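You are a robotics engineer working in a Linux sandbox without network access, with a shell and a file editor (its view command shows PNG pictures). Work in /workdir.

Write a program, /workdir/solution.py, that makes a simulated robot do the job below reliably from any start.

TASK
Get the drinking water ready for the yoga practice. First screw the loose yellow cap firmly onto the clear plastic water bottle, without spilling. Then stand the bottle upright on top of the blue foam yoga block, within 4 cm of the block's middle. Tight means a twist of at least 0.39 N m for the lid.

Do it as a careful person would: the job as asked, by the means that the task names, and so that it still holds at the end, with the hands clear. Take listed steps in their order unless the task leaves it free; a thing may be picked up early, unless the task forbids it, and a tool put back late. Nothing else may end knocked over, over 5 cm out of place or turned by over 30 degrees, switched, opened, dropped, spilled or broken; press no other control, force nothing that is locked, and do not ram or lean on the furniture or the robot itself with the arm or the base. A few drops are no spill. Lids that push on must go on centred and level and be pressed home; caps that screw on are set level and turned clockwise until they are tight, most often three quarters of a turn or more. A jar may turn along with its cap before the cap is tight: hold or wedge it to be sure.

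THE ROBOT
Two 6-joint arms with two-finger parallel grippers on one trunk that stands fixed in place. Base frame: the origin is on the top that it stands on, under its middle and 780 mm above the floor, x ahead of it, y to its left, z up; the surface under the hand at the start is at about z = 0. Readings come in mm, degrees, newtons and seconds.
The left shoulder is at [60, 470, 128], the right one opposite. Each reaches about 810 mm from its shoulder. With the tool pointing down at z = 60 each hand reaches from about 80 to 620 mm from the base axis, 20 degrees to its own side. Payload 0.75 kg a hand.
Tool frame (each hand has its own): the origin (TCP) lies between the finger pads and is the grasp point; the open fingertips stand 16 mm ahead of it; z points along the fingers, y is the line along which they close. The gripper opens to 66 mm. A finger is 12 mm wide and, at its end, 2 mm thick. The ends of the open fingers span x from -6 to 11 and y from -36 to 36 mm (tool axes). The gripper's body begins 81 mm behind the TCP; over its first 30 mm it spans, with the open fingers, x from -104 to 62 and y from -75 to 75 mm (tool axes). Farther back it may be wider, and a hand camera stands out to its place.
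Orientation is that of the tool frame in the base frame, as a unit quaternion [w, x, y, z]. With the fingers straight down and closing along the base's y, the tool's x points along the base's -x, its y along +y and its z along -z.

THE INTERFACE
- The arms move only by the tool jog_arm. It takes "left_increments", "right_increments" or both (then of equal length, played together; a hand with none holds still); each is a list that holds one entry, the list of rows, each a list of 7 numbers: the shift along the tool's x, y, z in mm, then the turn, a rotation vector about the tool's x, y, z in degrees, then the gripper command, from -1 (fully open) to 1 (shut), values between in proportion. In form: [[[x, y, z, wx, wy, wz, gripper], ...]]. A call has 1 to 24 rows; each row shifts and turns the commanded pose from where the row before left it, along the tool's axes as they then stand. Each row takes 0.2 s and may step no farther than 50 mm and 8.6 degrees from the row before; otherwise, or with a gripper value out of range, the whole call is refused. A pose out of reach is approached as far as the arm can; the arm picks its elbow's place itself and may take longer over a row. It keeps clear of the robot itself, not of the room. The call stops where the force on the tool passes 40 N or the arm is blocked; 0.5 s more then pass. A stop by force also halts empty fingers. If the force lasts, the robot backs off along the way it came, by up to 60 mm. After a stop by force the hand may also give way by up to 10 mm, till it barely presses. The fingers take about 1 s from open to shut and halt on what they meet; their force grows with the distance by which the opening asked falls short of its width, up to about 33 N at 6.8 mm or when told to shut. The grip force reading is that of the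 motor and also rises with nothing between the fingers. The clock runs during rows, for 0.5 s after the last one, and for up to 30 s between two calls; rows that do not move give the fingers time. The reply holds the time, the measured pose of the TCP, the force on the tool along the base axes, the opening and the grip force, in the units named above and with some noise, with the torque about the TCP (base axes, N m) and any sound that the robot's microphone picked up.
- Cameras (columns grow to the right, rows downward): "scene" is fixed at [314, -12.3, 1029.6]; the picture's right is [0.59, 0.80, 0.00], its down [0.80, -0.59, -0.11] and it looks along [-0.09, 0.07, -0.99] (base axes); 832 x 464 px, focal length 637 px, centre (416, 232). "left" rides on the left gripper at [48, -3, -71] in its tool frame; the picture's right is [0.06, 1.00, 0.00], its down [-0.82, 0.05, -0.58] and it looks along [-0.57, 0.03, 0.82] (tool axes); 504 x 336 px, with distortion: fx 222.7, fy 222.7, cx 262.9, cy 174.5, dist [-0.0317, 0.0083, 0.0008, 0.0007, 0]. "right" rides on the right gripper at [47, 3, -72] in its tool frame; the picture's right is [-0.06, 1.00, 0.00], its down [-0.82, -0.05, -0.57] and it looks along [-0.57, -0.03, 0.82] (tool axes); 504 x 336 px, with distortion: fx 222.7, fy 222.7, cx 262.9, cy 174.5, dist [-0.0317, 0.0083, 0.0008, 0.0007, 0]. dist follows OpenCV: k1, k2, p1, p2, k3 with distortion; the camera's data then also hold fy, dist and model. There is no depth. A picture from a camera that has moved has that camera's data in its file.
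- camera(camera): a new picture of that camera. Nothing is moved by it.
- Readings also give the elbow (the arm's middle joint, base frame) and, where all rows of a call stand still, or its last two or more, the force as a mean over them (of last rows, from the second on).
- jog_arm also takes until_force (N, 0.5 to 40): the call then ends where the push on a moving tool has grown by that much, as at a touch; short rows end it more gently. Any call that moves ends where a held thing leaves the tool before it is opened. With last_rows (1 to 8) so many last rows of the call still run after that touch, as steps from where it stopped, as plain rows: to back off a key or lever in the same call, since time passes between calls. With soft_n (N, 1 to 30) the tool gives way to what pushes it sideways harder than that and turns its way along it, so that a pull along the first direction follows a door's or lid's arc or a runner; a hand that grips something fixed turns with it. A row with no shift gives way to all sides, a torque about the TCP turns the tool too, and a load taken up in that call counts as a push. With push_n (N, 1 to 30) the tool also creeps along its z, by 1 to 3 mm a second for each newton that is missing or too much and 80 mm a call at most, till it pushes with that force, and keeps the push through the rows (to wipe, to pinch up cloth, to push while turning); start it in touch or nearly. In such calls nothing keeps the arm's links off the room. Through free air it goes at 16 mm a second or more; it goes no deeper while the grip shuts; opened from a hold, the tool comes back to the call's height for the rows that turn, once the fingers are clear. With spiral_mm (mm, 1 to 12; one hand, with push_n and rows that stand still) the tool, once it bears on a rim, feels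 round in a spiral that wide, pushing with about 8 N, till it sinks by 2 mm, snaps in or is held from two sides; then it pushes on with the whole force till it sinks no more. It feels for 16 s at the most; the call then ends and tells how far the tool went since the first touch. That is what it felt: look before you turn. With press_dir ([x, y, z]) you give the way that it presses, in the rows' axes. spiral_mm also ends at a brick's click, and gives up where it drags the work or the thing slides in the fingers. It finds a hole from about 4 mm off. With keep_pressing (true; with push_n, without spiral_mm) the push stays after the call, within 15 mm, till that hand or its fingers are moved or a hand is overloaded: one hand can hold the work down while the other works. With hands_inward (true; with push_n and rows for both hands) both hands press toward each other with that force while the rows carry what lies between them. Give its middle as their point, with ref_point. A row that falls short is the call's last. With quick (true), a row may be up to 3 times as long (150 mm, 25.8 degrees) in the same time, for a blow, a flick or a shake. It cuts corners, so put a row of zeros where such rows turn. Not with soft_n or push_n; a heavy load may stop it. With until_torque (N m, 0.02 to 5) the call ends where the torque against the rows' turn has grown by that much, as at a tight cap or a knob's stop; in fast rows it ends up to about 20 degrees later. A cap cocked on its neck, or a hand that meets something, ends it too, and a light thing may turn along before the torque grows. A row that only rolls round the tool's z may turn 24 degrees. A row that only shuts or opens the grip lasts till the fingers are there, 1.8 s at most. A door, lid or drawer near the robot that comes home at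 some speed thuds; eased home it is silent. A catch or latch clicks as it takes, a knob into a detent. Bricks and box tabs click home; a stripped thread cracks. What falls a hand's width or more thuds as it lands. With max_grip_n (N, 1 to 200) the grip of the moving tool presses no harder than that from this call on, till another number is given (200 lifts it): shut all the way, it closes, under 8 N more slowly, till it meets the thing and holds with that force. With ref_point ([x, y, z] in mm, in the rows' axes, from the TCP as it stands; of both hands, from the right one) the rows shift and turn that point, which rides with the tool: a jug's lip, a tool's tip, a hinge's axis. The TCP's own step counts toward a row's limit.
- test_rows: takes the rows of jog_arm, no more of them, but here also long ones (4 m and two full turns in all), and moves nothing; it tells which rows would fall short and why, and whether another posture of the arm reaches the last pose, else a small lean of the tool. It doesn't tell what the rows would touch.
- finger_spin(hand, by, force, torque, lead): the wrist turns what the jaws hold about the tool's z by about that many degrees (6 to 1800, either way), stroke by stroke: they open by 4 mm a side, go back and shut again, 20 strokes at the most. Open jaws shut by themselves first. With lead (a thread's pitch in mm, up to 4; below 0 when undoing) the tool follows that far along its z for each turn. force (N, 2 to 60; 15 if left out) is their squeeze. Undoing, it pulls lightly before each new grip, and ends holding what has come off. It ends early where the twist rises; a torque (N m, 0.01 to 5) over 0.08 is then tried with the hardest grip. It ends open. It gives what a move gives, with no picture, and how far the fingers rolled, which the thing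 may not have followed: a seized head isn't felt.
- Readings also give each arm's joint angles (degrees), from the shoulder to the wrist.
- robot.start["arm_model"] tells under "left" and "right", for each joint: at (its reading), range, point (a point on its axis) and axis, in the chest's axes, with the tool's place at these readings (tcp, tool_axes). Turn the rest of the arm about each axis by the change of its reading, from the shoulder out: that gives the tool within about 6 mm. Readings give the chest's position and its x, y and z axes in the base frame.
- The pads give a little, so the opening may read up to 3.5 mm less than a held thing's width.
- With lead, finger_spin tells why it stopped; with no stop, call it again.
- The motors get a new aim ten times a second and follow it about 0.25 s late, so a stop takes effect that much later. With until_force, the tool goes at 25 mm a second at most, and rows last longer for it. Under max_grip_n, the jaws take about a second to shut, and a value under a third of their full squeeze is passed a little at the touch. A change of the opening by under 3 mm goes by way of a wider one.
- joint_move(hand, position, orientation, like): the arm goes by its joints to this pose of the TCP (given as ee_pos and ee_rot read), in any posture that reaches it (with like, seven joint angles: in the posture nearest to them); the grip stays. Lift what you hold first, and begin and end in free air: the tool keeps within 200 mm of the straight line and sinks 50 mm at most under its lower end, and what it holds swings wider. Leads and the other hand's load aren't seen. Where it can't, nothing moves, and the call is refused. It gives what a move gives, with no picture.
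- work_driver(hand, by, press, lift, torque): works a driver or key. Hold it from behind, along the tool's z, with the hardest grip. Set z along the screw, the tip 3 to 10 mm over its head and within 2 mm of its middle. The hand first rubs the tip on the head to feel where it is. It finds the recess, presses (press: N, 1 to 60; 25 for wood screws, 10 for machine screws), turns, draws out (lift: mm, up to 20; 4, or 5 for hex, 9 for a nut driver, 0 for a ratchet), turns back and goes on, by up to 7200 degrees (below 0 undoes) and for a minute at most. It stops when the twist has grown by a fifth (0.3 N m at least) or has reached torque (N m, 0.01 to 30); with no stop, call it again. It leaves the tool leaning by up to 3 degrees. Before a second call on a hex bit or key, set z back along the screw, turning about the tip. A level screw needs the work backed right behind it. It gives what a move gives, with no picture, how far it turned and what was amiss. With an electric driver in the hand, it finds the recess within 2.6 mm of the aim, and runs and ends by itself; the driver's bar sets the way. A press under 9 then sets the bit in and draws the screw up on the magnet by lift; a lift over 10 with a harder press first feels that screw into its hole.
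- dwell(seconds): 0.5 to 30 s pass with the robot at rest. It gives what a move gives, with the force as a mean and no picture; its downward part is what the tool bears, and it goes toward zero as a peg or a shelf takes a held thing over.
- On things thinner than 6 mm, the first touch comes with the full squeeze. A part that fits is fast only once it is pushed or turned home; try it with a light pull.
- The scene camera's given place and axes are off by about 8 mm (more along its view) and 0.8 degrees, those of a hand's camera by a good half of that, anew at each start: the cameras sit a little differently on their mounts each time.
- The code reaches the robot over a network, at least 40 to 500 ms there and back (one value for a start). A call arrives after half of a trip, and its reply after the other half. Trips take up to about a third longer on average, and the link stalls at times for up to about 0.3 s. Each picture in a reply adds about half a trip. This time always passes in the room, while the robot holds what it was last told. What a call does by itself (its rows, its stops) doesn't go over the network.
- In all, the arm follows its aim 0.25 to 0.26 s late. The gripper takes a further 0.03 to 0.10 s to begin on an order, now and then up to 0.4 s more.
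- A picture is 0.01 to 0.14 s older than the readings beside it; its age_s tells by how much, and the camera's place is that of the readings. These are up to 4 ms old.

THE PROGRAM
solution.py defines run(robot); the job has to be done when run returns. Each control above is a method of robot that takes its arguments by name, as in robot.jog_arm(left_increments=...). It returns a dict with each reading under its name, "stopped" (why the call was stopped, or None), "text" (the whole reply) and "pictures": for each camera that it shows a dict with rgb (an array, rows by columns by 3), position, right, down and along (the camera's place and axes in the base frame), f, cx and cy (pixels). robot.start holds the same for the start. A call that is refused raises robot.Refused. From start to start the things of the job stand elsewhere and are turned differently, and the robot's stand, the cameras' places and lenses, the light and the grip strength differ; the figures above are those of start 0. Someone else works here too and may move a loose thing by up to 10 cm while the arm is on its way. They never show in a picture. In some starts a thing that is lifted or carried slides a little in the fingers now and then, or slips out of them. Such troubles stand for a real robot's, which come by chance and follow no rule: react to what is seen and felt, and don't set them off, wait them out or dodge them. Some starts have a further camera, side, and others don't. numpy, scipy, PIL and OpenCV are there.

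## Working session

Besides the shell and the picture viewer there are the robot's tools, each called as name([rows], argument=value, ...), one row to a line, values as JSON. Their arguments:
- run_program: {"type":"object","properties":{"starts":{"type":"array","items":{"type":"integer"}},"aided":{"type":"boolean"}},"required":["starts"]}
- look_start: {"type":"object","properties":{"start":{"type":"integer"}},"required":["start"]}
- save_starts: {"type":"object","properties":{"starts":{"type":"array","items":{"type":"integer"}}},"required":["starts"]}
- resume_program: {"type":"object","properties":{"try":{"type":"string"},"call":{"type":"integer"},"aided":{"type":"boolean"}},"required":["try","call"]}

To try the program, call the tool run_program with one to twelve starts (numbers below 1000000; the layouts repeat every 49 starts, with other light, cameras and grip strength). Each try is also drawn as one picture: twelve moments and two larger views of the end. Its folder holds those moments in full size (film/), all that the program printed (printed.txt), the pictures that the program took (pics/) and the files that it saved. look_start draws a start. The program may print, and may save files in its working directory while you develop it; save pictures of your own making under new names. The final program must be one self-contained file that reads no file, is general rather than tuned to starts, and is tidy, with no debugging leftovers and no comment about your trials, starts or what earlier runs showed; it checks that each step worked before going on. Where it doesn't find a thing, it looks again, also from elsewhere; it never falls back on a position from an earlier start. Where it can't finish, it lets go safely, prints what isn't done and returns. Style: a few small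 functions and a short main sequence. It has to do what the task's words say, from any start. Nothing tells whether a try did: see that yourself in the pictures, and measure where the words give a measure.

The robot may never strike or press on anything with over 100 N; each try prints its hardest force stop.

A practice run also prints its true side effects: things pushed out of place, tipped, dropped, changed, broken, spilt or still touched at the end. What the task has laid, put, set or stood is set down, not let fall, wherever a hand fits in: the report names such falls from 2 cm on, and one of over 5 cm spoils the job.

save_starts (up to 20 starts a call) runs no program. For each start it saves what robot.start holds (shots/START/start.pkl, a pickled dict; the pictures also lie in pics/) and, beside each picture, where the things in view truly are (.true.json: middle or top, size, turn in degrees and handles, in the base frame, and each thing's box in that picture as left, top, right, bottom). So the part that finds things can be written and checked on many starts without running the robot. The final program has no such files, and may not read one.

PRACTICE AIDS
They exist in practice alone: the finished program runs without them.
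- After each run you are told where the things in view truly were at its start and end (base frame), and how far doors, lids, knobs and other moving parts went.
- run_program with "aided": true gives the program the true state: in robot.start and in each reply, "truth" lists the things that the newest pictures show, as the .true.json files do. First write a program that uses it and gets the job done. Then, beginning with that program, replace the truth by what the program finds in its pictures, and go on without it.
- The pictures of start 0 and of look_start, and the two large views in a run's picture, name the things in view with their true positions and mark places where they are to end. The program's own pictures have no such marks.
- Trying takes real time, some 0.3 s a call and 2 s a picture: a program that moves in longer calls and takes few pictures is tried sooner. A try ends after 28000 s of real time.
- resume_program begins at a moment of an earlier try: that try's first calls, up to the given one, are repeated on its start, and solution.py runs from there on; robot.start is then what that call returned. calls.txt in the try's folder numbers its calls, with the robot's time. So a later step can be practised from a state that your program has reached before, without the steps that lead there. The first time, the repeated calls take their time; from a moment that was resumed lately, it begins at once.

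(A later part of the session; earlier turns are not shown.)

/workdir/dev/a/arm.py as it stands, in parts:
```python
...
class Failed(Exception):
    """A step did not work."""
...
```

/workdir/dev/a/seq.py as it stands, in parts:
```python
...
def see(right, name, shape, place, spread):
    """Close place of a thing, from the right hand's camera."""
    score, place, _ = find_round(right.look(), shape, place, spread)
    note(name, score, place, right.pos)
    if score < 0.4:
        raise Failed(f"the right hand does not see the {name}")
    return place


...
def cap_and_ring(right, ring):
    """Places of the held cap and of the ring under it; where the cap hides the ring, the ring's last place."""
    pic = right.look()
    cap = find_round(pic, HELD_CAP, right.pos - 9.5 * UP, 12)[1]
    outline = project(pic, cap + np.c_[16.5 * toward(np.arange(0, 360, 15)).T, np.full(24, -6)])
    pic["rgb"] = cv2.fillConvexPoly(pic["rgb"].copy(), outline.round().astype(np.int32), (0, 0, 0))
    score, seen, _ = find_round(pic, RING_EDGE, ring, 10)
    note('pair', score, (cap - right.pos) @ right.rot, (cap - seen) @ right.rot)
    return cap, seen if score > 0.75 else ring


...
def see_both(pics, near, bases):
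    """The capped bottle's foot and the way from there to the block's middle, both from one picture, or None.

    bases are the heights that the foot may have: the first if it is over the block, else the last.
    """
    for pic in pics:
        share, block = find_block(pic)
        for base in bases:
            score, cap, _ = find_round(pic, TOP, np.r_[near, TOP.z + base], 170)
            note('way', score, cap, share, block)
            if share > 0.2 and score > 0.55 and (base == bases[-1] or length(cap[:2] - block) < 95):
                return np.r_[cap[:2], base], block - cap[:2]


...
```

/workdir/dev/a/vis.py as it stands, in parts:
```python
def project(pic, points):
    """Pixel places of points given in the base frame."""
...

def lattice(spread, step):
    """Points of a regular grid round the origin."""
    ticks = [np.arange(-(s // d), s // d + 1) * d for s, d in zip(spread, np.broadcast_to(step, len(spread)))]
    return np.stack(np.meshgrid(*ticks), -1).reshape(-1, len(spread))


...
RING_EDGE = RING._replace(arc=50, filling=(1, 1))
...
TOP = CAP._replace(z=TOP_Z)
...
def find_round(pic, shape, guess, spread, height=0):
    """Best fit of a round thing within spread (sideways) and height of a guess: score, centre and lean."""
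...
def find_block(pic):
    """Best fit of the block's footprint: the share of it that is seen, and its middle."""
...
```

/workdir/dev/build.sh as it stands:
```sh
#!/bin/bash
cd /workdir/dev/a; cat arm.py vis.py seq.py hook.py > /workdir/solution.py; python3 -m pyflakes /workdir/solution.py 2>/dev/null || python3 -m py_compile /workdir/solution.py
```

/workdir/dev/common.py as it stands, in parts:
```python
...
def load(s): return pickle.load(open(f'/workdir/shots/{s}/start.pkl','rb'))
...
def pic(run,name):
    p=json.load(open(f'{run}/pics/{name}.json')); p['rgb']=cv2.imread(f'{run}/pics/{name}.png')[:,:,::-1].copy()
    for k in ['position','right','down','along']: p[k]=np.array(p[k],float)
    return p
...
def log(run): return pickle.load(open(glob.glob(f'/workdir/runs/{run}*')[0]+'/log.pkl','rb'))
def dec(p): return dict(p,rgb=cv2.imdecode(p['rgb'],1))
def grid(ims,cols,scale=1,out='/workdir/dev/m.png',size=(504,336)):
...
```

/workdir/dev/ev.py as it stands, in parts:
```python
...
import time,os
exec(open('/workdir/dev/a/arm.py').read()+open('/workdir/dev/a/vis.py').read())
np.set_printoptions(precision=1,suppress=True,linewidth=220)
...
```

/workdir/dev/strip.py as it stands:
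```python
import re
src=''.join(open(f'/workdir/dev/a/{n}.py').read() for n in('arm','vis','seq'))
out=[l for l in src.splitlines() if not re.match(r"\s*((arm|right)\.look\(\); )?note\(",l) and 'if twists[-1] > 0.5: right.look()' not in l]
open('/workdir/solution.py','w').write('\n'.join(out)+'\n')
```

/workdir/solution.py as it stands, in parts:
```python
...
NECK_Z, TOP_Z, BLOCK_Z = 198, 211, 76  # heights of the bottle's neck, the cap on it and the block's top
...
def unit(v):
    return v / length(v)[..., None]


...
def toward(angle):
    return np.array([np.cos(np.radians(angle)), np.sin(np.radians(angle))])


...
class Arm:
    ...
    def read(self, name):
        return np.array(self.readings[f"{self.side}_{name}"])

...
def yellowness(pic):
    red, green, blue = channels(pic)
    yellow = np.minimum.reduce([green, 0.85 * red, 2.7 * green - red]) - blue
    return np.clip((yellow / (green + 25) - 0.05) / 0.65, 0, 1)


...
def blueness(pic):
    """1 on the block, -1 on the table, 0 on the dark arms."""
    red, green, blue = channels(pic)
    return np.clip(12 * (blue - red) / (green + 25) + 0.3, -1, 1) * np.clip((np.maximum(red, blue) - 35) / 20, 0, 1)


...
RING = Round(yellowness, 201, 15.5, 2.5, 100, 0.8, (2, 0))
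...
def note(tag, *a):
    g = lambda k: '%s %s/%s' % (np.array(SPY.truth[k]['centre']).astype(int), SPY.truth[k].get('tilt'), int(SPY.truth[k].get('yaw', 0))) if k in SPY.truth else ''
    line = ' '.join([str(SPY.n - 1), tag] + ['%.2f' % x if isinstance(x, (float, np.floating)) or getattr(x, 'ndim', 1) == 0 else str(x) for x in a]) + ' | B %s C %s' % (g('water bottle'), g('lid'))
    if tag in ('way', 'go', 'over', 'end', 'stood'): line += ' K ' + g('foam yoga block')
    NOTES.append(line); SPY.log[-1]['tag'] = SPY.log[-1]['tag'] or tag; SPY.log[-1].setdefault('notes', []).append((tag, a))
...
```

```bash
cd /workdir/dev; export OMP_NUM_THREADS=1; python3 summ.py 039; grep ' way \|FAILED\| go \|stood\|over\| end \|^   !' /workdir/runs/039_start944588/notes.txt | cut -d'|' -f1 | cut -c1-120 | awk 'NR<32 || NR>95'; grep -m8 survey /workdir/runs/039_start944588/notes.txt | cut -d'|' -f1
```

```text
039_start152602 twist 0.60@263 free 0.08 n5 | ring 0.87 head 0.85 cap 0.85 neck 1.00 ht 0.67 views 6,6 held 2 slides 4 end [6. 6.] 301 
039_start297924 twist 0.70@263 free 0.04 n6 | ring 0.88 head 0.82 cap 0.77 neck 0.63 ht 0.65 views 6,9 held 4 slides 4 end [2. 3.] 368 
039_start300383 twist 0.60@260 free 0.04 n6 | ring 0.89 head 0.91 cap 0.76 neck 0.99 ht 0.52 views 6,9 held 4 slides 4 end [-11.   6.] 390 
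039_start306350 twist 0.68@263 free -0.01 n5 | ring 0.91 head 0.80 cap 0.79 neck 0.93 ht 0.65 views 9,6 held 2 slides 4 end [ -5. -15.] 374 
039_start726925 twist 0.60@266 free 0.08 n7 | ring 0.83 head 0.88 cap 0.47 neck 0.92 ht 0.60 views 7,6 held -1 slides 6 SLIP[(72, 'l'), (259, 'l')] end [ 6. -3.] 352 
039_start727798 twist 0.64@260 free 0.04 n4 | ring 0.86 head 0.88 cap 0.71 neck 0.75 ht 0.62 views 6,6 held 1 slides 5 end [-9. -9.] 297 
039_start749119 twist 0.53@273 free -0.01 n9 | ring 0.89 head 0.82 cap 0.72 neck 0.95 ht 0.69 views 6,6 held 3 slides 5 end [ 0. 11.] 284 
039_start765339 twist 0.60@263 free 0.06 n6 | ring 0.90 head 0.89 cap 0.79 neck 0.97 ht 0.56 views 6,6 held 2 slides 5 end [-4.  5.] 285 
039_start816844 twist 0.56@273 free 0.03 n9 | ring 0.86 head 0.92 cap 0.63 neck 0.99 ht 0.79 views 5,7 held 2 slides 5 end [ 3. 18.] 265 
039_start823402 twist 0.61@266 free 0.03 n7 | ring 0.87 head 0.87 cap 0.46 neck 0.96 ht 0.56 views 7,6 held 1 slides 4 end [7. 9.] 346 
039_start900233 twist 0.57@272 free 0.01 n9 | ring 0.86 head 0.92 cap 0.61 neck 0.61 ht 0.61 views 7,6 held 4 slides 4 SLIP[(64, 'l')] end [10.  0.] 344 
039_start944588 twist 0.64@303 free 0.00 n5 | ring 0.89 head 0.82 cap 0.67 neck 0.83 ht 0.83 views 6,71 held 2 slides 4 end [-7. 14.] 419 [(346, 'the bottle and the block were not seen t'), (364, 'the bottle and the block were not seen t'), (382, 'the bottle and the block were not seen t'), (400, 'the bottle and the block were not seen t')]
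   ! 118 jog_arm stopped in row 1 (right hand): the force on the tool passed its limit at 40 N (the readings are from af
184 way 0.84 [234.9 -87.8 287. ] 0.77 [270.7 161.6] 
184 way 0.93 [ 308.  -113.8  211. ] 0.77 [270.7 161.6] 
203 way 0.98 [ 307.4 -112.3  211. ] 0.46 [277.3 160.7] 
203 go [-30.  272.9] 
269 way 0.91 [275.5 153.5 307. ] 0.39 [267.2 163.6] 
269 over [272.3 148.5 287. ] (array([275.5, 153.5,  96. ]), array([-8.3, 10.1])) 
280 way 0.90 [278.6 144.5 287. ] 0.33 [268.7 165.3] 
280 stood (array([278.6, 144.5,  76. ]), array([-9.9, 20.9])) 
303 way 0.98 [287.3 145.6 287. ] 0.34 [267.2 163.6] 
303 go [-20.1  18. ] 
321 way 0.95 [266.7 162.5 307. ] 0.26 [269.6 160.8] 
321 over [258.5 149.8 298.3] (array([266.7, 162.5,  96. ]), array([ 2.9, -1.7])) 
332 way 0.87 [260.2 159.6 287. ] 0.20 [270. 162.] 
332 stood None 
335 way 0.91 [258.1 159.6 287. ] 0.20 [270.2 160.5] 
335 way 0.59 [322.9 186.8 211. ] 0.20 [270.2 160.5] 
337 way 0.92 [258.2 159.5 287. ] 0.20 [269.6 160.8] 
337 way 0.59 [323.1 186.5 211. ] 0.20 [269.6 160.8] 
339 way 0.92 [258.1 159.6 287. ] 0.20 [269.6 160.8] 
339 way 0.59 [323.1 186.5 211. ] 0.20 [269.6 160.8] 
340 way 0.93 [263.7 128.2 287. ] 0.19 [256.4 141.3] 
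340 way 0.56 [322.6 315.4 211. ] 0.19 [256.4 141.3] 
342 way 0 [258.  149.3 287. ] 0.04 [266.4 169.2] 
342 way 0 [258.  149.3 211. ] 0.04 [266.4 169.2] 
344 way 0 [258.  149.3 287. ] 0.37 [274. 188.] 
344 way 0 [258.  149.3 211. ] 0.37 [274. 188.] 
346 way 0 [258.  149.3 287. ] 0.00 [153. 249.] 
346 way 0 [258.  149.3 211. ] 0.00 [153. 249.] 
346 FAILED the bottle and the block were not seen together 
353 way 0.92 [258.  159.5 287. ] 0.20 [269.6 160.8] 
3 survey cap 1.00 [ 293.4 -190.8    6.5] 
4 survey block 0.77 [270.7 161.6] 
5 survey bottle 0.91 [365.  -48.1  75. ] 
41 survey bottle 0.92 [364.9 -48.4  75. ] 
50 survey bottle 0.79 [366.1 -49.4  75. ] 
91 survey bottle 0.77 [ 310.4 -111.8   75. ] 
```

```bash
cd /workdir/dev; export OMP_NUM_THREADS=1; python3 strip.py; python3 - <<'E'
import sys; sys.path.insert(0,'/workdir')
import solution as S
from common import *
L=log('039_start944588'); ims=[]
for n in(184,335,340):
    p=dec(list(L[n]['pics'].values())[0]); ims+=[(p['rgb'],n),(127+127*S.blueness(p),n)]
grid(ims,2,size=(640,360))
E
cat t27.py
```

```text
import sys; sys.path.insert(0,'/workdir')
import solution as S
from common import *
rows=[]
for path in sorted([r for i in sys.argv[1].split(',') for r in glob.glob(f'/workdir/runs/{i}_*')]):
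    L=pickle.load(open(path+'/log.pkl','rb')); known=None; k=0
    for e in L:
        w=[a for t,a in e.get('notes',[]) if t=='way']
        if not w or k>6: continue
        k+=1
        (c,p),=e['pics'].items(); p=dec(p); K=np.array(e['truth']['foam yoga block']['centre'][:2]); C=np.array(e['truth']['lid']['centre'][:2])
        if known is None: known=w[-1][3]
        o=[]
        for S.PULL in (1e9,3000,1500):
            sh,b=S.find_block(p,known); o+=[sh,np.linalg.norm((b-w[-1][1][:2])-(K-C))]
        rows.append([path.split('start')[-1],e['n'],c,*o])
rows.sort(key=lambda r:r[3])
for r in rows[:16]: print(*[('%.2f'%x if isinstance(x,(float,np.floating)) else x) for x in r])
A=np.array([r[3:] for r in rows]); m=A[:,0]>0.2
print(len(A),np.percentile(A[m][:,[1,3,5]],[50,90,100],axis=0).round(1))
```

View /workdir/dev/m.png

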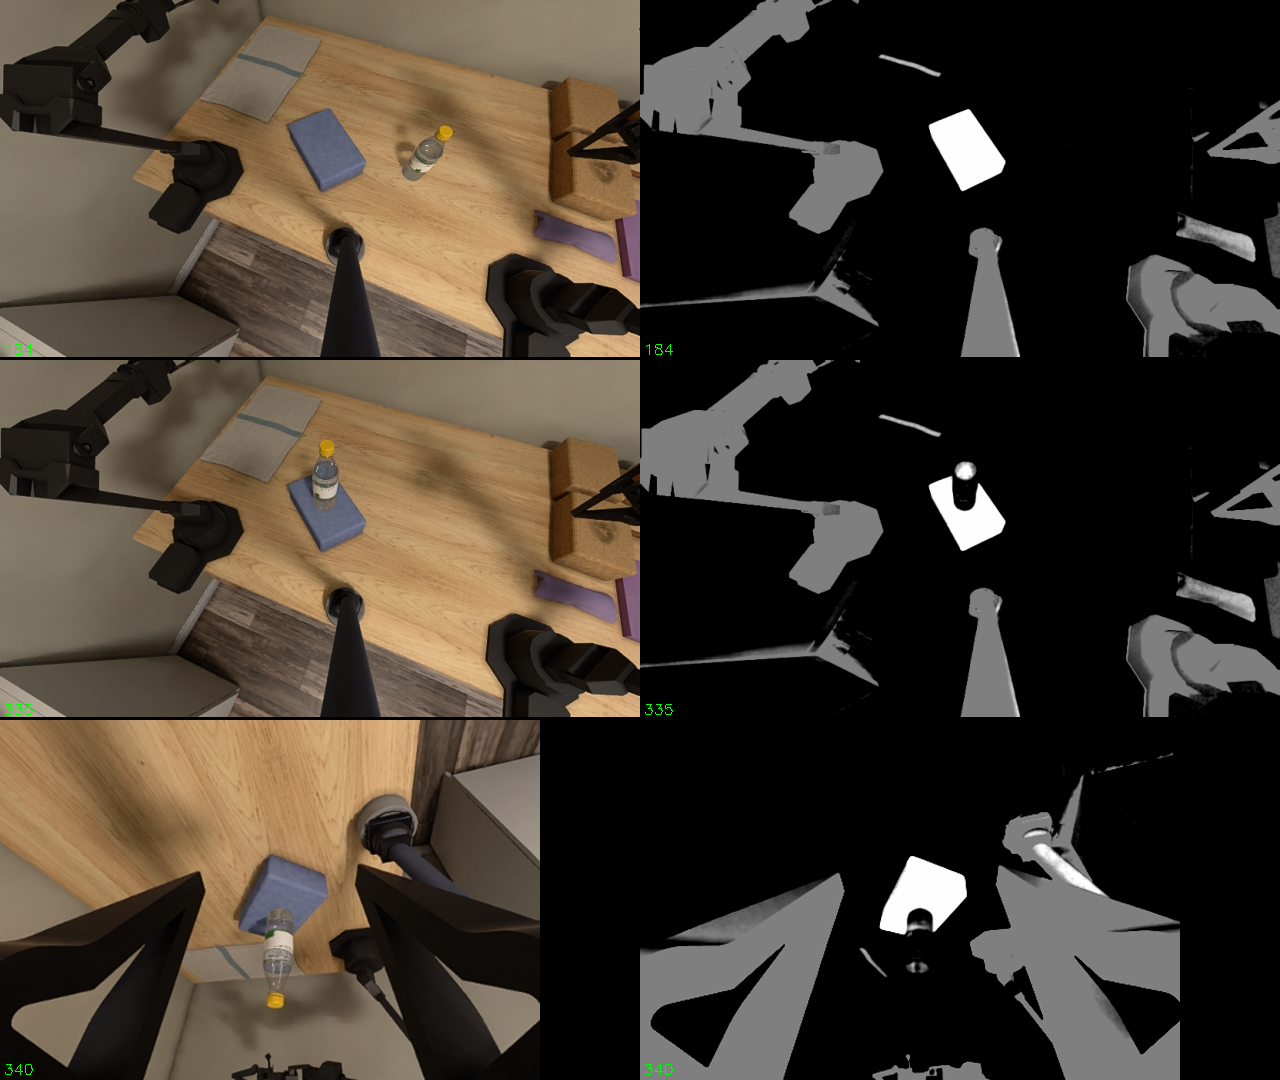

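```bash
cd /workdir/dev; export OMP_NUM_THREADS=1; python3 - <<'E'
def sub(s,a,b):
    assert s.count(a)==1,a
    return s.replace(a,b)
p='a/vis.py'; s=open(p).read()
s=sub(s,'''def lattice(''','''def blot_out(pic, centre, radius, heights):
    """The picture with an upright cylinder painted black; heights count from its centre."""
    rims = np.vstack([np.c_[radius * toward(np.arange(0, 360, 15)).T, np.full(24, z)] for z in heights])
    outline = cv2.convexHull(project(pic, centre + rims).round().astype(np.int32))
    return dict(pic, rgb=cv2.fillConvexPoly(pic["rgb"].copy(), outline, (0, 0, 0)))


def lattice(''')
open(p,'w').write(s)
p='a/seq.py'; s=open(p).read()
s=sub(s,'''    outline = project(pic, cap + np.c_[16.5 * toward(np.arange(0, 360, 15)).T, np.full(24, -6)])
    pic["rgb"] = cv2.fillConvexPoly(pic["rgb"].copy(), outline.round().astype(np.int32), (0, 0, 0))
    score, seen, _ = find_round(pic, RING_EDGE, ring, 10)
''','''    score, seen, _ = find_round(blot_out(pic, cap, 16.5, [-6]), RING_EDGE, ring, 10)
''')
s=sub(s,'''        share, block = find_block(pic)
        for base in bases:
            score, cap, _ = find_round(pic, TOP, np.r_[near, TOP.z + base], 170)
''','''        for base in bases:
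            score, cap, _ = find_round(pic, TOP, np.r_[near, TOP.z + base], 170)
            share, block = find_block(blot_out(pic, cap, 37, [-TOP_Z, -30]))
''')
open(p,'w').write(s)
E
python3 strip.py; cat > t31.py <<'E'
import sys; sys.path.insert(0,'/workdir')
import solution as S
from common import *
rows=[]
for path in sorted([r for i in sys.argv[1].split(',') for r in glob.glob(f'/workdir/runs/{i}_*')]):
    L=pickle.load(open(path+'/log.pkl','rb')); k=0
    for e in L:
        w=[a for t,a in e.get('notes',[]) if t=='way']
        if not w or k>9: continue
        k+=1
        (c,p),=e['pics'].items(); p=dec(p); K=np.array(e['truth']['foam yoga block']['centre'][:2]); C=np.array(e['truth']['lid']['centre'])
        a=min(w,key=lambda a:abs(a[1][2]-C[2]))
        if a[0]<0.55 or abs(a[1][2]-C[2])>20: continue
        o=[]
        for q in (p,S.blot_out(p,a[1],37,[-211,-30])):
            sh,b=S.find_block(q); o+=[sh,np.linalg.norm((b-a[1][:2])-(K-C[:2]))]
        rows.append([path.split('start')[-1],e['n'],c,C[2],*o])
pickle.dump(rows,open(f't31_{sys.argv[1]}.pkl','wb'))
E
(python3 t31.py 034,031 & python3 t31.py 036,037; wait); python3 - <<'E'
import pickle,numpy as np
rows=sum([pickle.load(open(f't31_{k}.pkl','rb')) for k in('034,031','036,037')],[])
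rows.sort(key=lambda r:r[6])
for r in rows[:14]: print(*[('%.2f'%x if isinstance(x,(float,np.floating)) else x) for x in r])
print(); rows.sort(key=lambda r:-r[7])
for r in rows[:10]: print(*[('%.2f'%x if isinstance(x,(float,np.floating)) else x) for x in r])
A=np.array([r[3:] for r in rows])
for m in(A[:,0]<250,A[:,0]>250): print(m.sum(),np.percentile(A[m],[0,10,50,90,100],axis=0).round(2))
E
```

```text
68 231 scene 210.00 0 38.75 0 38.75
66 304 scene 210.00 0.00 538.77 0.00 551.44
881268 203 scene 210.00 0.07 2.97 0.07 2.97
267953 243 scene 286.00 0.07 59.17 0.08 49.57
267953 302 scene 296.00 0.06 51.64 0.09 12.90
267953 244 scene 296.00 0.06 52.56 0.09 12.00
267953 275 scene 295.00 0.06 50.79 0.09 12.35
267953 230 scene 306.00 0.11 57.67 0.11 6.46
267953 232 scene 305.00 0.11 58.87 0.12 51.51
83 233 scene 210.00 0.12 5.80 0.12 5.80
267953 290 scene 304.00 0.11 58.49 0.12 52.56
267953 257 scene 304.00 0.10 63.16 0.12 52.70
267953 248 scene 286.00 0.05 90.37 0.15 3.60
399353 194 scene 210.00 0.17 1.66 0.17 1.66

66 304 scene 210.00 0.00 538.77 0.00 551.44
267953 257 scene 304.00 0.10 63.16 0.12 52.70
267953 290 scene 304.00 0.11 58.49 0.12 52.56
267953 232 scene 305.00 0.11 58.87 0.12 51.51
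267953 243 scene 286.00 0.07 59.17 0.08 49.57
68 231 scene 210.00 0 38.75 0 38.75
66 403 scene 302.00 0.42 15.58 0.49 20.04
683804 316 scene 319.00 0.34 17.34 0.55 14.83
68 324 scene 286.00 0.34 10.56 0.49 13.72
267953 302 scene 296.00 0.06 51.64 0.09 12.90
97 [[2.1000e+02 0.0000e+00 4.3000e-01 0.0000e+00 4.3000e-01]
 [2.1000e+02 3.5000e-01 1.6600e+00 3.5000e-01 1.6600e+00]
 [2.1000e+02 7.9000e-01 4.2000e+00 7.9000e-01 4.2000e+00]
 [2.1000e+02 8.8000e-01 8.0800e+00 8.8000e-01 8.0800e+00]
 [2.1100e+02 9.4000e-01 5.3877e+02 9.4000e-01 5.5144e+02]]
148 [[2.860e+02 5.000e-02 3.500e-01 8.000e-02 2.600e-01]
 [2.860e+02 2.000e-01 1.340e+00 3.500e-01 1.420e+00]
 [2.860e+02 3.700e-01 3.900e+00 5.100e-01 4.850e+00]
 [3.080e+02 5.200e-01 1.071e+01 6.100e-01 1.028e+01]
 [3.190e+02 7.600e-01 9.037e+01 7.200e-01 5.270e+01]]
```

```bash
cd /workdir/dev; export OMP_NUM_THREADS=1; cat > t32.py <<'E'
import sys; sys.path.insert(0,'/workdir')
import solution as S
from common import *
L=log('039_start944588')
for n,cap in((332,[260.2,159.6,287]),(335,[258.1,159.6,287]),(340,[263.7,128.2,287])):
    p=dec(list(L[n]['pics'].values())[0]); print(S.find_block(S.blot_out(p,np.array(cap),37,[-211,-30])))
rows=[]
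for path in sorted(glob.glob('/workdir/runs/03[4-9]_*')):
    L=pickle.load(open(path+'/log.pkl','rb'))
    for e in L:
        for t,a in e.get('notes',[]):
            if t=='cap': rows.append((a[0],path[14:],e['n'],a[2][2],a[1],e['pics']['right']))
rows.sort(key=lambda r:r[0]); A=np.array([(r[0],r[3]) for r in rows])
for lo,hi in((0,50),(50,100),(100,300)): print(lo,np.percentile(A[(A[:,1]>lo)&(A[:,1]<hi),0],[0,5,20,50]).round(2))
ims=[]
for r in rows[:12]:
    p=dec(r[5]); u,v=S.project(p,r[4]).astype(int); u=np.clip(u,75,429); v=np.clip(v,50,286)
    c=np.s_[v-50:v+50,u-75:u+75]; ims+=[(p['rgb'][c],'%s %d %.2f z%d'%(r[1][9:],r[2],r[0],r[3])),(255*S.yellowness(p)[c],'')]
grid(ims,6,size=(240,160))
E
python3 t32.py
```

```text
(np.float32(0.44911033), array([276., 162.]))
(np.float32(0.43373752), array([274.66666667, 160.66666667]))
(np.float32(0.37394407), array([294., 154.]))
0 [0.46 0.56 0.61 0.72]
50 [0.47 0.57 0.71 0.82]
100 [0.78 0.87 0.91 0.93]
```

View /workdir/dev/m.png

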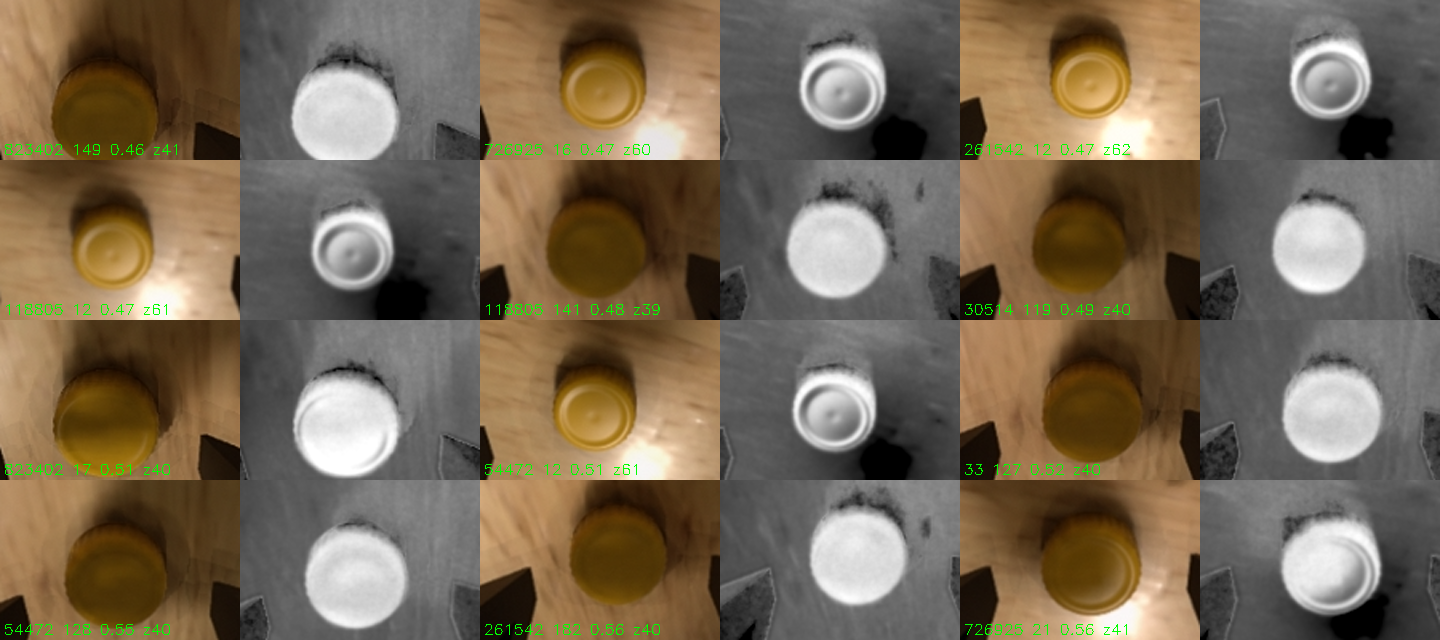

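```bash
cd /workdir/dev; export OMP_NUM_THREADS=1; cat > t33.py <<'E'
import sys; sys.path.insert(0,'/workdir')
import solution as S
from common import *
rows=[]
for path in sorted(glob.glob('/workdir/runs/03[7-9]_*')):
    L=pickle.load(open(path+'/log.pkl','rb'))
    for e in L:
        for t,a in e.get('notes',[]):
            if t not in('cap','neck'): continue
            p=dec(e['pics']['right']); shape=S.CAP if t=='cap' else S.RING
            d=S.unit(np.array(p['down'])*[1,1,0]); r=S.unit(np.array(p['right'])*[1,1,0])
            sp=15 if a[2][2]<100 else 40
            no=max(S.find_round(p,shape,a[1]+o*(sp+40),sp)[0] for o in(-d,r,-r))
            rows.append((t=='cap',a[2][2],a[0],no))
A=np.array(rows)
for lo,hi in((0,50),(50,100),(100,200),(200,400)):
    m=(A[:,1]>lo)&(A[:,1]<hi); print(lo,m.sum(),'with',np.percentile(A[m,2],[0,5,50]).round(2),'without',np.percentile(A[m,3],[50,95,100]).round(2))
E
python3 t33.py
```

```text
0 72 with [0.46 0.56 0.71] without [0.03 0.06 0.12]
50 72 with [0.47 0.55 0.82] without [0.03 0.06 0.23]
100 77 with [0.85 0.88 0.93] without [0.01 0.9  0.96]
200 36 with [0.61 0.68 0.95] without [0.17 0.38 0.43]
```

```bash
cd /workdir/dev; python3 - <<'E'
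p='a/seq.py'; s=open(p).read()
a='''    if score < 0.4:
        raise Failed(f"the right hand does not see the {name}")'''
assert a in s
open(p,'w').write(s.replace(a,a.replace('0.4','0.3')))
E
./build.sh
```

```text
(no output)
```

run_program(starts=[718506,488602,229149,147075,866396,68728,957544,637576,728780,254322,25546,849825])

```text
start 718506: the program ran to its end; ended at 457 s after 364 calls; force stops 0; side effects: none; picture: runs/040_start718506/film.png
truly, at the start (base frame, mm): water bottle middle [270.0, -116.0, 107.0], turned -80.0 degrees; foam yoga block middle [273.0, 192.0, 38.0], turned 94.0 degrees; lid middle [280.0, -200.0, 7.0], turned -90.0 degrees; hand towel middle [541.0, 520.0, 3.0]
truly, at the end (base frame, mm): water bottle middle [274.0, 189.0, 183.0], turned -94.0 degrees; foam yoga block middle [273.0, 192.0, 38.0], turned 94.0 degrees; lid middle [274.0, 189.0, 286.0], turned -92.0 degrees; hand towel middle [541.0, 520.0, 3.0]
Done: the cap is tight and the bottle stands on the block.

start 488602: the program ran to its end; ended at 366 s after 328 calls; force stops 0; side effects: none; picture: runs/040_start488602/film.png
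truly, at the start (base frame, mm): water bottle middle [329.0, -76.0, 107.0], turned -14.0 degrees; foam yoga block middle [409.0, 149.0, 38.0], turned 157.0 degrees; lid middle [280.0, -250.0, 7.0], turned -90.0 degrees
truly, at the end (base frame, mm): water bottle middle [406.0, 143.0, 183.0], turned 5.0 degrees; foam yoga block middle [409.0, 149.0, 38.0], turned 157.0 degrees; lid middle [406.0, 143.0, 286.0], turned -61.0 degrees; hand towel middle [541.0, 470.0, 3.0]
Done: the cap is tight and the bottle stands on the block.

start 229149: the program ran to its end; ended at 362 s after 303 calls; force stops 0; side effects: none; picture: runs/040_start229149/film.png
truly, at the start (base frame, mm): water bottle middle [453.0, -96.0, 107.0], turned 106.0 degrees; foam yoga block middle [248.0, 232.0, 38.0], turned 120.0 degrees; lid middle [280.0, -150.0, 7.0], turned -90.0 degrees
truly, at the end (base frame, mm): water bottle middle [241.0, 250.0, 183.0], turned 66.0 degrees; foam yoga block middle [248.0, 232.0, 38.0], turned 120.0 degrees; lid middle [241.0, 250.0, 286.0], turned -117.0 degrees; hand towel middle [541.0, 570.0, 3.0]; flaxseed eye pillow middle [276.0, -525.0, 12.0]
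Done: the cap is tight and the bottle stands on the block.

start 147075: the program ran to its end; ended at 389 s after 310 calls; force stops 0; side effects: none; picture: runs/040_start147075/film.png
truly, at the start (base frame, mm): water bottle middle [387.0, -8.0, 107.0], turned 146.0 degrees; foam yoga block middle [306.0, 198.0, 38.0], turned 108.0 degrees; lid middle [280.0, -200.0, 7.0], turned -90.0 degrees
truly, at the end (base frame, mm): water bottle middle [297.0, 197.0, 183.0], turned 127.0 degrees; foam yoga block middle [306.0, 198.0, 38.0], turned 108.0 degrees; lid middle [297.0, 197.0, 286.0], turned -80.0 degrees; hand towel middle [541.0, 520.0, 3.0]
Done: the cap is tight and the bottle stands on the block.

start 866396: the program ran to its end; ended at 427 s after 299 calls; force stops 0; side effects: none; picture: runs/040_start866396/film.png
truly, at the start (base frame, mm): water bottle middle [416.0, -19.0, 107.0], turned 130.0 degrees; foam yoga block middle [191.0, 260.0, 38.0], turned -76.0 degrees; lid middle [280.0, -200.0, 7.0], turned -90.0 degrees
truly, at the end (base frame, mm): water bottle middle [183.0, 250.0, 183.0], turned 86.0 degrees; foam yoga block middle [191.0, 260.0, 38.0], turned -76.0 degrees; lid middle [183.0, 250.0, 286.0], turned -116.0 degrees; hand towel middle [541.0, 520.0, 3.0]
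Done: the cap is tight and the bottle stands on the block.

start 68728: the program ran to its end; ended at 399 s after 389 calls; force stops 0; side effects: none; picture: runs/040_start68728/film.png
truly, at the start (base frame, mm): water bottle middle [381.0, -30.0, 107.0], turned -20.0 degrees; foam yoga block middle [397.0, 184.0, 38.0], turned -41.0 degrees; lid middle [280.0, -150.0, 7.0], turned -90.0 degrees
truly, at the end (base frame, mm): water bottle middle [399.0, 190.0, 183.0], turned -8.0 degrees; foam yoga block middle [397.0, 184.0, 38.0], turned -41.0 degrees; lid middle [399.0, 190.0, 286.0], turned -68.0 degrees; hand towel middle [541.0, 570.0, 3.0]
close_bottle: stopped in row 2 (left hand): the held thing left the tool; the commanded pose is now the measured one
Done: the cap is tight and the bottle stands on the block.

start 957544: the program ran to its end; ended at 426 s after 332 calls; force stops 0; side effects: none; picture: runs/040_start957544/film.png
truly, at the start (base frame, mm): water bottle middle [190.0, -90.0, 107.0], turned 168.0 degrees; foam yoga block middle [378.0, 153.0, 38.0], turned -18.0 degrees; lid middle [230.0, -200.0, 7.0], turned -90.0 degrees; hand towel middle [491.0, 520.0, 3.0]; cork yoga block middle [420.0, -600.0, 38.0], turned -2.0 degrees; flaxseed eye pillow middle [226.0, -575.0, 12.0]
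truly, at the end (base frame, mm): water bottle middle [370.0, 156.0, 183.0], turned -167.0 degrees; foam yoga block middle [378.0, 153.0, 38.0], turned -18.0 degrees; lid middle [370.0, 156.0, 286.0], turned -66.0 degrees; hand towel middle [491.0, 520.0, 3.0]
Done: the cap is tight and the bottle stands on the block.

start 637576: the program ran to its end; ended at 351 s after 366 calls; force stops 0; side effects: none; picture: runs/040_start637576/film.png
truly, at the start (base frame, mm): water bottle middle [477.0, -52.0, 107.0], turned -173.0 degrees; foam yoga block middle [199.0, 251.0, 38.0], turned -12.0 degrees; lid middle [280.0, -200.0, 7.0], turned -90.0 degrees
truly, at the end (base frame, mm): water bottle middle [197.0, 260.0, 183.0], turned 130.0 degrees; foam yoga block middle [199.0, 251.0, 38.0], turned -12.0 degrees; lid middle [197.0, 260.0, 286.0], turned -132.0 degrees; hand towel middle [541.0, 520.0, 3.0]
Done: the cap is tight and the bottle stands on the block.

start 728780: the program ran to its end; ended at 316 s after 290 calls; force stops 0; side effects: none; picture: runs/040_start728780/film.png
truly, at the start (base frame, mm): water bottle middle [224.0, -5.0, 107.0], turned -99.0 degrees; foam yoga block middle [270.0, 208.0, 38.0], turned -149.0 degrees; lid middle [280.0, -200.0, 7.0], turned -90.0 degrees
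truly, at the end (base frame, mm): water bottle middle [278.0, 216.0, 183.0], turned -107.0 degrees; foam yoga block middle [270.0, 208.0, 38.0], turned -149.0 degrees; lid middle [278.0, 216.0, 286.0], turned -102.0 degrees; hand towel middle [541.0, 520.0, 3.0]
Done: the cap is tight and the bottle stands on the block.

start 254322: the program ran to its end; ended at 372 s after 329 calls; force stops 1, the hardest at 40 N; side effects: none; picture: runs/040_start254322/film.png
truly, at the start (base frame, mm): water bottle middle [297.0, -26.0, 107.0], turned -179.0 degrees; foam yoga block middle [270.0, 184.0, 38.0], turned -36.0 degrees; lid middle [230.0, -200.0, 7.0], turned -90.0 degrees
truly, at the end (base frame, mm): water bottle middle [266.0, 191.0, 183.0], turned 163.0 degrees; foam yoga block middle [270.0, 184.0, 38.0], turned -36.0 degrees; lid middle [266.0, 191.0, 286.0], turned -153.0 degrees; hand towel middle [491.0, 520.0, 3.0]
Done: the cap is tight and the bottle stands on the block.

start 25546: the program ran to its end; ended at 377 s after 395 calls; force stops 0; side effects: none; picture: runs/040_start25546/film.png
truly, at the start (base frame, mm): water bottle middle [386.0, -212.0, 107.0], turned 35.0 degrees; foam yoga block middle [447.0, 173.0, 38.0], turned -6.0 degrees; lid middle [280.0, -200.0, 7.0], turned -90.0 degrees; hand towel middle [541.0, 520.0, 3.0]
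truly, at the end (base frame, mm): water bottle middle [452.0, 178.0, 183.0], turned 91.0 degrees; foam yoga block middle [447.0, 173.0, 38.0], turned -6.0 degrees; lid middle [452.0, 178.0, 286.0], turned -114.0 degrees; hand towel middle [541.0, 520.0, 3.0]
Done: the cap is tight and the bottle stands on the block.

start 849825: the program ran to its end; ended at 364 s after 314 calls; force stops 0; side effects: none; picture: runs/040_start849825/film.png
truly, at the start (base frame, mm): water bottle middle [425.0, -65.0, 107.0], turned 47.0 degrees; foam yoga block middle [369.0, 162.0, 38.0], turned -2.0 degrees; lid middle [230.0, -200.0, 7.0], turned -90.0 degrees
truly, at the end (base frame, mm): water bottle middle [359.0, 176.0, 183.0], turned 49.0 degrees; foam yoga block middle [369.0, 162.0, 38.0], turned -2.0 degrees; lid middle [359.0, 176.0, 286.0], turned -72.0 degrees; hand towel middle [491.0, 520.0, 3.0]
Done: the cap is tight and the bottle stands on the block.
```

```bash
cd /workdir/dev; export OMP_NUM_THREADS=1; python3 summ.py 040; grep -B8 -A8 FAILED /workdir/runs/040_start68728/notes.txt | cut -d'|' -f1 | cut -c1-170; grep -h '^   !' /workdir/runs/040_*/notes.txt | grep -iv 'torque\|twist\|out of reach' | cut -c1-200 | head
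```

```text
040_start25546 twist 0.65@331 free 0.04 n9 | ring 0.90 head 0.89 cap 0.80 neck 0.98 ht 0.61 views 7,6 held 1 slides 5 end [-6. -2.] 396 
040_start68728 twist 0.63@263 free 0.04 n5 | ring 0.81 head 0.87 cap 0.69 neck 0.91 ht 0.34 views 10,10 held 4 slides 5 SLIP[(71, 'l'), (265, 'l')] end [2. 2.] 390 [(73, 'stopped in row 2 (left hand): the held t')]
040_start147075 twist 0.50@271 free 0.03 n9 | ring 0.84 head 0.89 cap 0.72 neck 0.99 ht 0.41 views 6,6 held 5 slides 5 end [9. 2.] 311 
040_start229149 twist 0.64@260 free 0.00 n5 | ring 0.92 head 0.87 cap 0.63 neck 0.97 ht 0.73 views 6,6 held 7 slides 5 end [  3. -10.] 304 
040_start254322 twist 0.60@319 free 0.04 n8 | ring 0.87 head 0.84 cap 0.56 neck 0.92 ht 0.81 views 6,6 held 0 slides 4 end [  9. -10.] 330 
040_start488602 twist 0.65@266 free 0.01 n7 | ring 0.88 head 0.87 cap 0.67 neck 0.74 ht 0.68 views 7,6 held 6 slides 6 SLIP[(27, 'r')] end [6. 4.] 329 
040_start637576 twist 0.59@275 free 0.06 n9 | ring 0.84 head 0.91 cap 0.59 neck 0.89 ht 0.54 views 7,6 held 3 slides 4 SLIP[(70, 'l')] end [  2. -14.] 367 
040_start718506 twist 0.56@275 free 0.07 n9 | ring 0.86 head 0.76 cap 0.85 neck 0.99 ht 0.59 views 8,10 held 2 slides 4 end [9. 3.] 365 
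040_start728780 twist 0.60@266 free 0.03 n6 | ring 0.86 head 0.79 cap 0.79 neck 0.93 ht 0.58 views 6,6 held 5 slides 5 end [-4. -3.] 291 
040_start849825 twist 0.61@263 free 0.03 n6 | ring 0.84 head 0.86 cap 0.62 neck 1.00 ht 0.79 views 6,6 held 5 slides 5 end [ 12. -10.] 315 
040_start866396 twist 0.67@260 free 0.01 n5 | ring 0.90 head 0.90 cap 0.64 neck 0.92 ht 0.62 views 6,6 held 4 slides 4 end [ 6. 15.] 300 
040_start957544 twist 0.66@266 free -0.01 n6 | ring 0.82 head 0.81 cap 0.73 neck 0.95 ht 0.64 views 8,6 held 3 slides 4 end [ 9. -4.] 333 
60 height 1.00 0.50 [362.6 -38.6 200.8] 25.20 2.40 
62 height 1.50 0.46 [363.7 -39.4 200.7] 25.20 -4.80 
64 height 1.50 0.55 [364.2 -39.3 200.7] 25.20 -9.40 
66 height 1.50 0.49 [362.4 -40.8 201.1] 25.20 -12.60 
68 height 2.00 0.48 [362.7 -40.7 204.9] 25.20 -11.70 
70 height 1.50 0.49 [363.9 -39.6 213.8] 25.20 -14.90 
72 height -27.00 0.96 [360.7 -44.1 226.5] 26.20 -8.50 
   ! 73 jog_arm stopped in row 2 (left hand): the held thing left the tool; the commanded pose is now the measured one
73 FAILED stopped in row 2 (left hand): the held thing left the tool; the commanded pose is now the measured one 
79 down [360.6 -44.4 230.2] -0.10 
85 survey cap 1.00 [ 296.5 -349.     6.5] 
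86 survey block 0.73 [400.4 191.3] 
87 survey bottle 0.82 [385.4 -36.7  75. ] 
89 ring 150.00 0.85 [363.3 -64.4 207.6] lean -1.20 rel [-11.6 -40.6 163.6] 
91 ring 150.00 0.85 [362.  -58.6 206.5] lean 0.90 rel [  1.3   1.9 144. ] 
93 ring 70 0.82 [362.1 -53.4 202.2] lean 0.60 rel [ 3.9  3.7 65.3] 
95 ring 35 0.82 [361.4 -51.  198.7] lean 5.10 rel [ 3.5  2.1 32.1] 
   ! 134 jog_arm stopped in row 1 (right hand): the force on the tool passed its limit at 40 N (the readings are from after the stop); the commanded pose is now the measured one
   ! 73 jog_arm stopped in row 2 (left hand): the held thing left the tool; the commanded pose is now the measured one
```

```bash
cd /workdir/dev; cat > a/fake.py <<'E'
_find_bottle, _pick_cap, _place_bottle = find_bottle, pick_cap, place_bottle
DONE = set()
def off(tag):
    if tag in DONE: return np.zeros(2)
    DONE.add(tag)
    rng = np.random.default_rng(int(abs(SPY.start['left_ee_pos'][0] * 1e3 + SPY.start['right_ee_pos'][1] * 17)) + len(DONE))
    o = 100 * toward(rng.uniform(0, 360)); print('fake', tag, o.round()); note('fake', tag, o)
    return o
def reach_neck(left, mark, neck, afar, _r=reach_neck):
    return _r(left, mark, neck + np.r_[off('ring' if mark is RING else 'head'), 0] if afar else neck, afar)
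def pick_cap(right, bottle, cap):
    return _pick_cap(right, bottle, cap + off('cap'))
E
./build.sh; cat a/fake.py >> ../solution.py
```

```text
(no output)
```

run_program(starts=[102872,97091,58726,306872,389929,964260,49774,746368,525338,708796], aided=true)

```text
start 102872: the program ran to its end; ended at 325 s after 288 calls; force stops 0; side effects: none; picture: runs/041_start102872/film.png
truly, at the start (base frame, mm): water bottle middle [187.0, -36.0, 107.0], turned -150.0 degrees; foam yoga block middle [346.0, 141.0, 38.0], turned 166.0 degrees; lid middle [230.0, -200.0, 7.0], turned -90.0 degrees; hand towel middle [491.0, 520.0, 3.0]
truly, at the end (base frame, mm): water bottle middle [350.0, 132.0, 183.0], turned -129.0 degrees; foam yoga block middle [346.0, 141.0, 38.0], turned 166.0 degrees; lid middle [350.0, 132.0, 286.0], turned -68.0 degrees; hand towel middle [491.0, 520.0, 3.0]
fake cap [  -9. -100.]
close_bottle: the right hand does not see the cap
fake ring [100.  -8.]
fake head [52. 85.]
Done: the cap is tight and the bottle stands on the block.

start 97091: the program ran to its end; ended at 502 s after 529 calls; force stops 0; side effects: none; picture: runs/041_start97091/film.png
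truly, at the start (base frame, mm): water bottle middle [169.0, -74.0, 107.0], turned 37.0 degrees; foam yoga block middle [285.0, 98.0, 38.0], turned -162.0 degrees; lid middle [230.0, -150.0, 7.0], turned -90.0 degrees; hand towel middle [491.0, 570.0, 3.0]; flaxseed eye pillow middle [226.0, -525.0, 12.0]
truly, at the end (base frame, mm): water bottle middle [277.0, 91.0, 183.0], turned 44.0 degrees; foam yoga block middle [285.0, 98.0, 38.0], turned -162.0 degrees; lid middle [277.0, 91.0, 286.0], turned -85.0 degrees; hand towel middle [491.0, 570.0, 3.0]
fake ring [35. 94.]
fake cap [-98. -20.]
close_bottle: the right hand does not see the cap
fake head [ 21. -98.]
Done: the cap is tight and the bottle stands on the block.

start 58726: the program ran to its end; ended at 336 s after 344 calls; force stops 0; side effects: none; picture: runs/041_start58726/film.png
truly, at the start (base frame, mm): water bottle middle [333.0, -91.0, 107.0], turned 166.0 degrees; foam yoga block middle [316.0, 230.0, 38.0], turned 40.0 degrees; lid middle [230.0, -150.0, 7.0], turned -90.0 degrees
truly, at the end (base frame, mm): water bottle middle [311.0, 228.0, 183.0], turned 157.0 degrees; foam yoga block middle [316.0, 230.0, 38.0], turned 40.0 degrees; lid middle [311.0, 228.0, 286.0], turned -89.0 degrees; hand towel middle [491.0, 570.0, 3.0]; flaxseed eye pillow middle [226.0, -525.0, 12.0]
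fake ring [84. 54.]
fake cap [-69. -72.]
close_bottle: the right hand does not see the cap
fake head [ 27. -96.]
Done: the cap is tight and the bottle stands on the block.

start 306872: the program ran to its end; ended at 479 s after 400 calls; force stops 0; side effects: none; picture: runs/041_start306872/film.png
truly, at the start (base frame, mm): water bottle middle [354.0, -75.0, 107.0], turned -79.0 degrees; foam yoga block middle [236.0, 215.0, 38.0], turned 69.0 degrees; lid middle [280.0, -150.0, 7.0], turned -90.0 degrees
truly, at the end (base frame, mm): water bottle middle [233.0, 233.0, 183.0], turned -113.0 degrees; foam yoga block middle [236.0, 215.0, 38.0], turned 69.0 degrees; lid middle [233.0, 233.0, 286.0], turned -110.0 degrees; hand towel middle [541.0, 570.0, 3.0]
fake ring [53. 85.]
fake cap [-100.    5.]
fake head [100.  -2.]
Done: the cap is tight and the bottle stands on the block.

start 389929: the program ran to its end; ended at 317 s after 291 calls; force stops 0; side effects: none; picture: runs/041_start389929/film.png
truly, at the start (base frame, mm): water bottle middle [356.0, -84.0, 107.0], turned -2.0 degrees; foam yoga block middle [110.0, 205.0, 38.0], turned -63.0 degrees; lid middle [230.0, -200.0, 7.0], turned -90.0 degrees; hand towel middle [491.0, 520.0, 3.0]
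truly, at the end (base frame, mm): water bottle middle [121.0, 189.0, 183.0], turned -58.0 degrees; foam yoga block middle [110.0, 205.0, 38.0], turned -63.0 degrees; hand towel middle [491.0, 520.0, 3.0]
fake cap [26. 97.]
fake ring [-100.   -2.]
fake head [-72. -70.]
Done: the cap is tight and the bottle stands on the block.

start 964260: the program ran to its end; ended at 420 s after 329 calls; force stops 0; side effects: none; picture: runs/041_start964260/film.png
truly, at the start (base frame, mm): water bottle middle [369.0, -266.0, 107.0], turned 135.0 degrees; foam yoga block middle [345.0, 32.0, 38.0], turned -137.0 degrees; flaxseed eye pillow middle [276.0, -625.0, 12.0]; cork yoga block middle [470.0, -650.0, 38.0], turned -2.0 degrees; lid middle [280.0, -250.0, 7.0], turned -90.0 degrees; hand towel middle [541.0, 470.0, 3.0]
truly, at the end (base frame, mm): water bottle middle [342.0, 43.0, 183.0], turned -172.0 degrees; foam yoga block middle [345.0, 32.0, 38.0], turned -137.0 degrees; lid middle [342.0, 43.0, 286.0], turned -86.0 degrees; hand towel middle [541.0, 470.0, 3.0]
fake cap [   4. -100.]
close_bottle: the right hand does not see the cap
fake ring [11. 99.]
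fake head [-99.  10.]
Done: the cap is tight and the bottle stands on the block.

start 49774: the program ran to its end; ended at 481 s after 372 calls; force stops 0; side effects: none; picture: runs/041_start49774/film.png
truly, at the start (base frame, mm): water bottle middle [356.0, -103.0, 107.0], turned -166.0 degrees; foam yoga block middle [440.0, 130.0, 38.0], turned 70.0 degrees; lid middle [280.0, -250.0, 7.0], turned -90.0 degrees; hand towel middle [541.0, 470.0, 3.0]
truly, at the end (base frame, mm): water bottle middle [430.0, 128.0, 183.0], turned -145.0 degrees; foam yoga block middle [440.0, 130.0, 38.0], turned 70.0 degrees; lid middle [430.0, 128.0, 286.0], turned -48.0 degrees; hand towel middle [541.0, 470.0, 3.0]
fake cap [ 33. -94.]
close_bottle: the right hand does not see the cap
fake ring [ 73. -69.]
fake head [-83. -55.]
Done: the cap is tight and the bottle stands on the block.

start 746368: the program ran to its end; ended at 378 s after 328 calls; force stops 0; side effects: none; picture: runs/041_start746368/film.png
truly, at the start (base frame, mm): water bottle middle [303.0, -24.0, 107.0], turned 123.0 degrees; foam yoga block middle [409.0, 196.0, 38.0], turned -72.0 degrees; lid middle [280.0, -150.0, 7.0], turned -90.0 degrees
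truly, at the end (base frame, mm): water bottle middle [418.0, 187.0, 183.0], turned 144.0 degrees; foam yoga block middle [409.0, 196.0, 38.0], turned -72.0 degrees; lid middle [418.0, 187.0, 286.0], turned -62.0 degrees; hand towel middle [541.0, 570.0, 3.0]
fake cap [ 23. -97.]
close_bottle: the right hand does not see the cap
fake ring [-90. -44.]
fake head [31. 95.]
Done: the cap is tight and the bottle stands on the block.

start 525338: the program ran to its end; ended at 416 s after 389 calls; force stops 1, the hardest at 42 N; side effects: none; picture: runs/041_start525338/film.png
truly, at the start (base frame, mm): water bottle middle [349.0, 117.0, 107.0], turned -50.0 degrees; foam yoga block middle [398.0, 272.0, 38.0], turned -4.0 degrees; flaxseed eye pillow middle [276.0, -525.0, 12.0]; cork yoga block middle [470.0, -550.0, 38.0], turned -2.0 degrees
truly, at the end (base frame, mm): water bottle middle [391.0, 272.0, 183.0], turned -43.0 degrees; foam yoga block middle [398.0, 272.0, 38.0], turned -5.0 degrees; lid middle [391.0, 272.0, 286.0], turned -59.0 degrees; hand towel middle [541.0, 570.0, 3.0]
fake cap [42. 91.]
fake ring [99. 12.]
fake head [-100.   -3.]
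Done: the cap is tight and the bottle stands on the block.

start 708796: the program ran to its end; ended at 311 s after 317 calls; force stops 0; side effects: none; picture: runs/041_start708796/film.png
truly, at the start (base frame, mm): water bottle middle [374.0, -52.0, 107.0], turned -5.0 degrees; foam yoga block middle [191.0, 95.0, 38.0], turned 165.0 degrees; lid middle [280.0, -200.0, 7.0], turned -90.0 degrees; hand towel middle [541.0, 520.0, 3.0]
truly, at the end (base frame, mm): water bottle middle [196.0, 89.0, 183.0], turned -35.0 degrees; foam yoga block middle [191.0, 95.0, 38.0], turned 165.0 degrees; lid middle [196.0, 89.0, 286.0], turned -98.0 degrees; hand towel middle [541.0, 520.0, 3.0]
fake cap [100.   9.]
fake ring [-97.  25.]
fake head [-51. -86.]
Done: the cap is tight and the bottle stands on the block.
```

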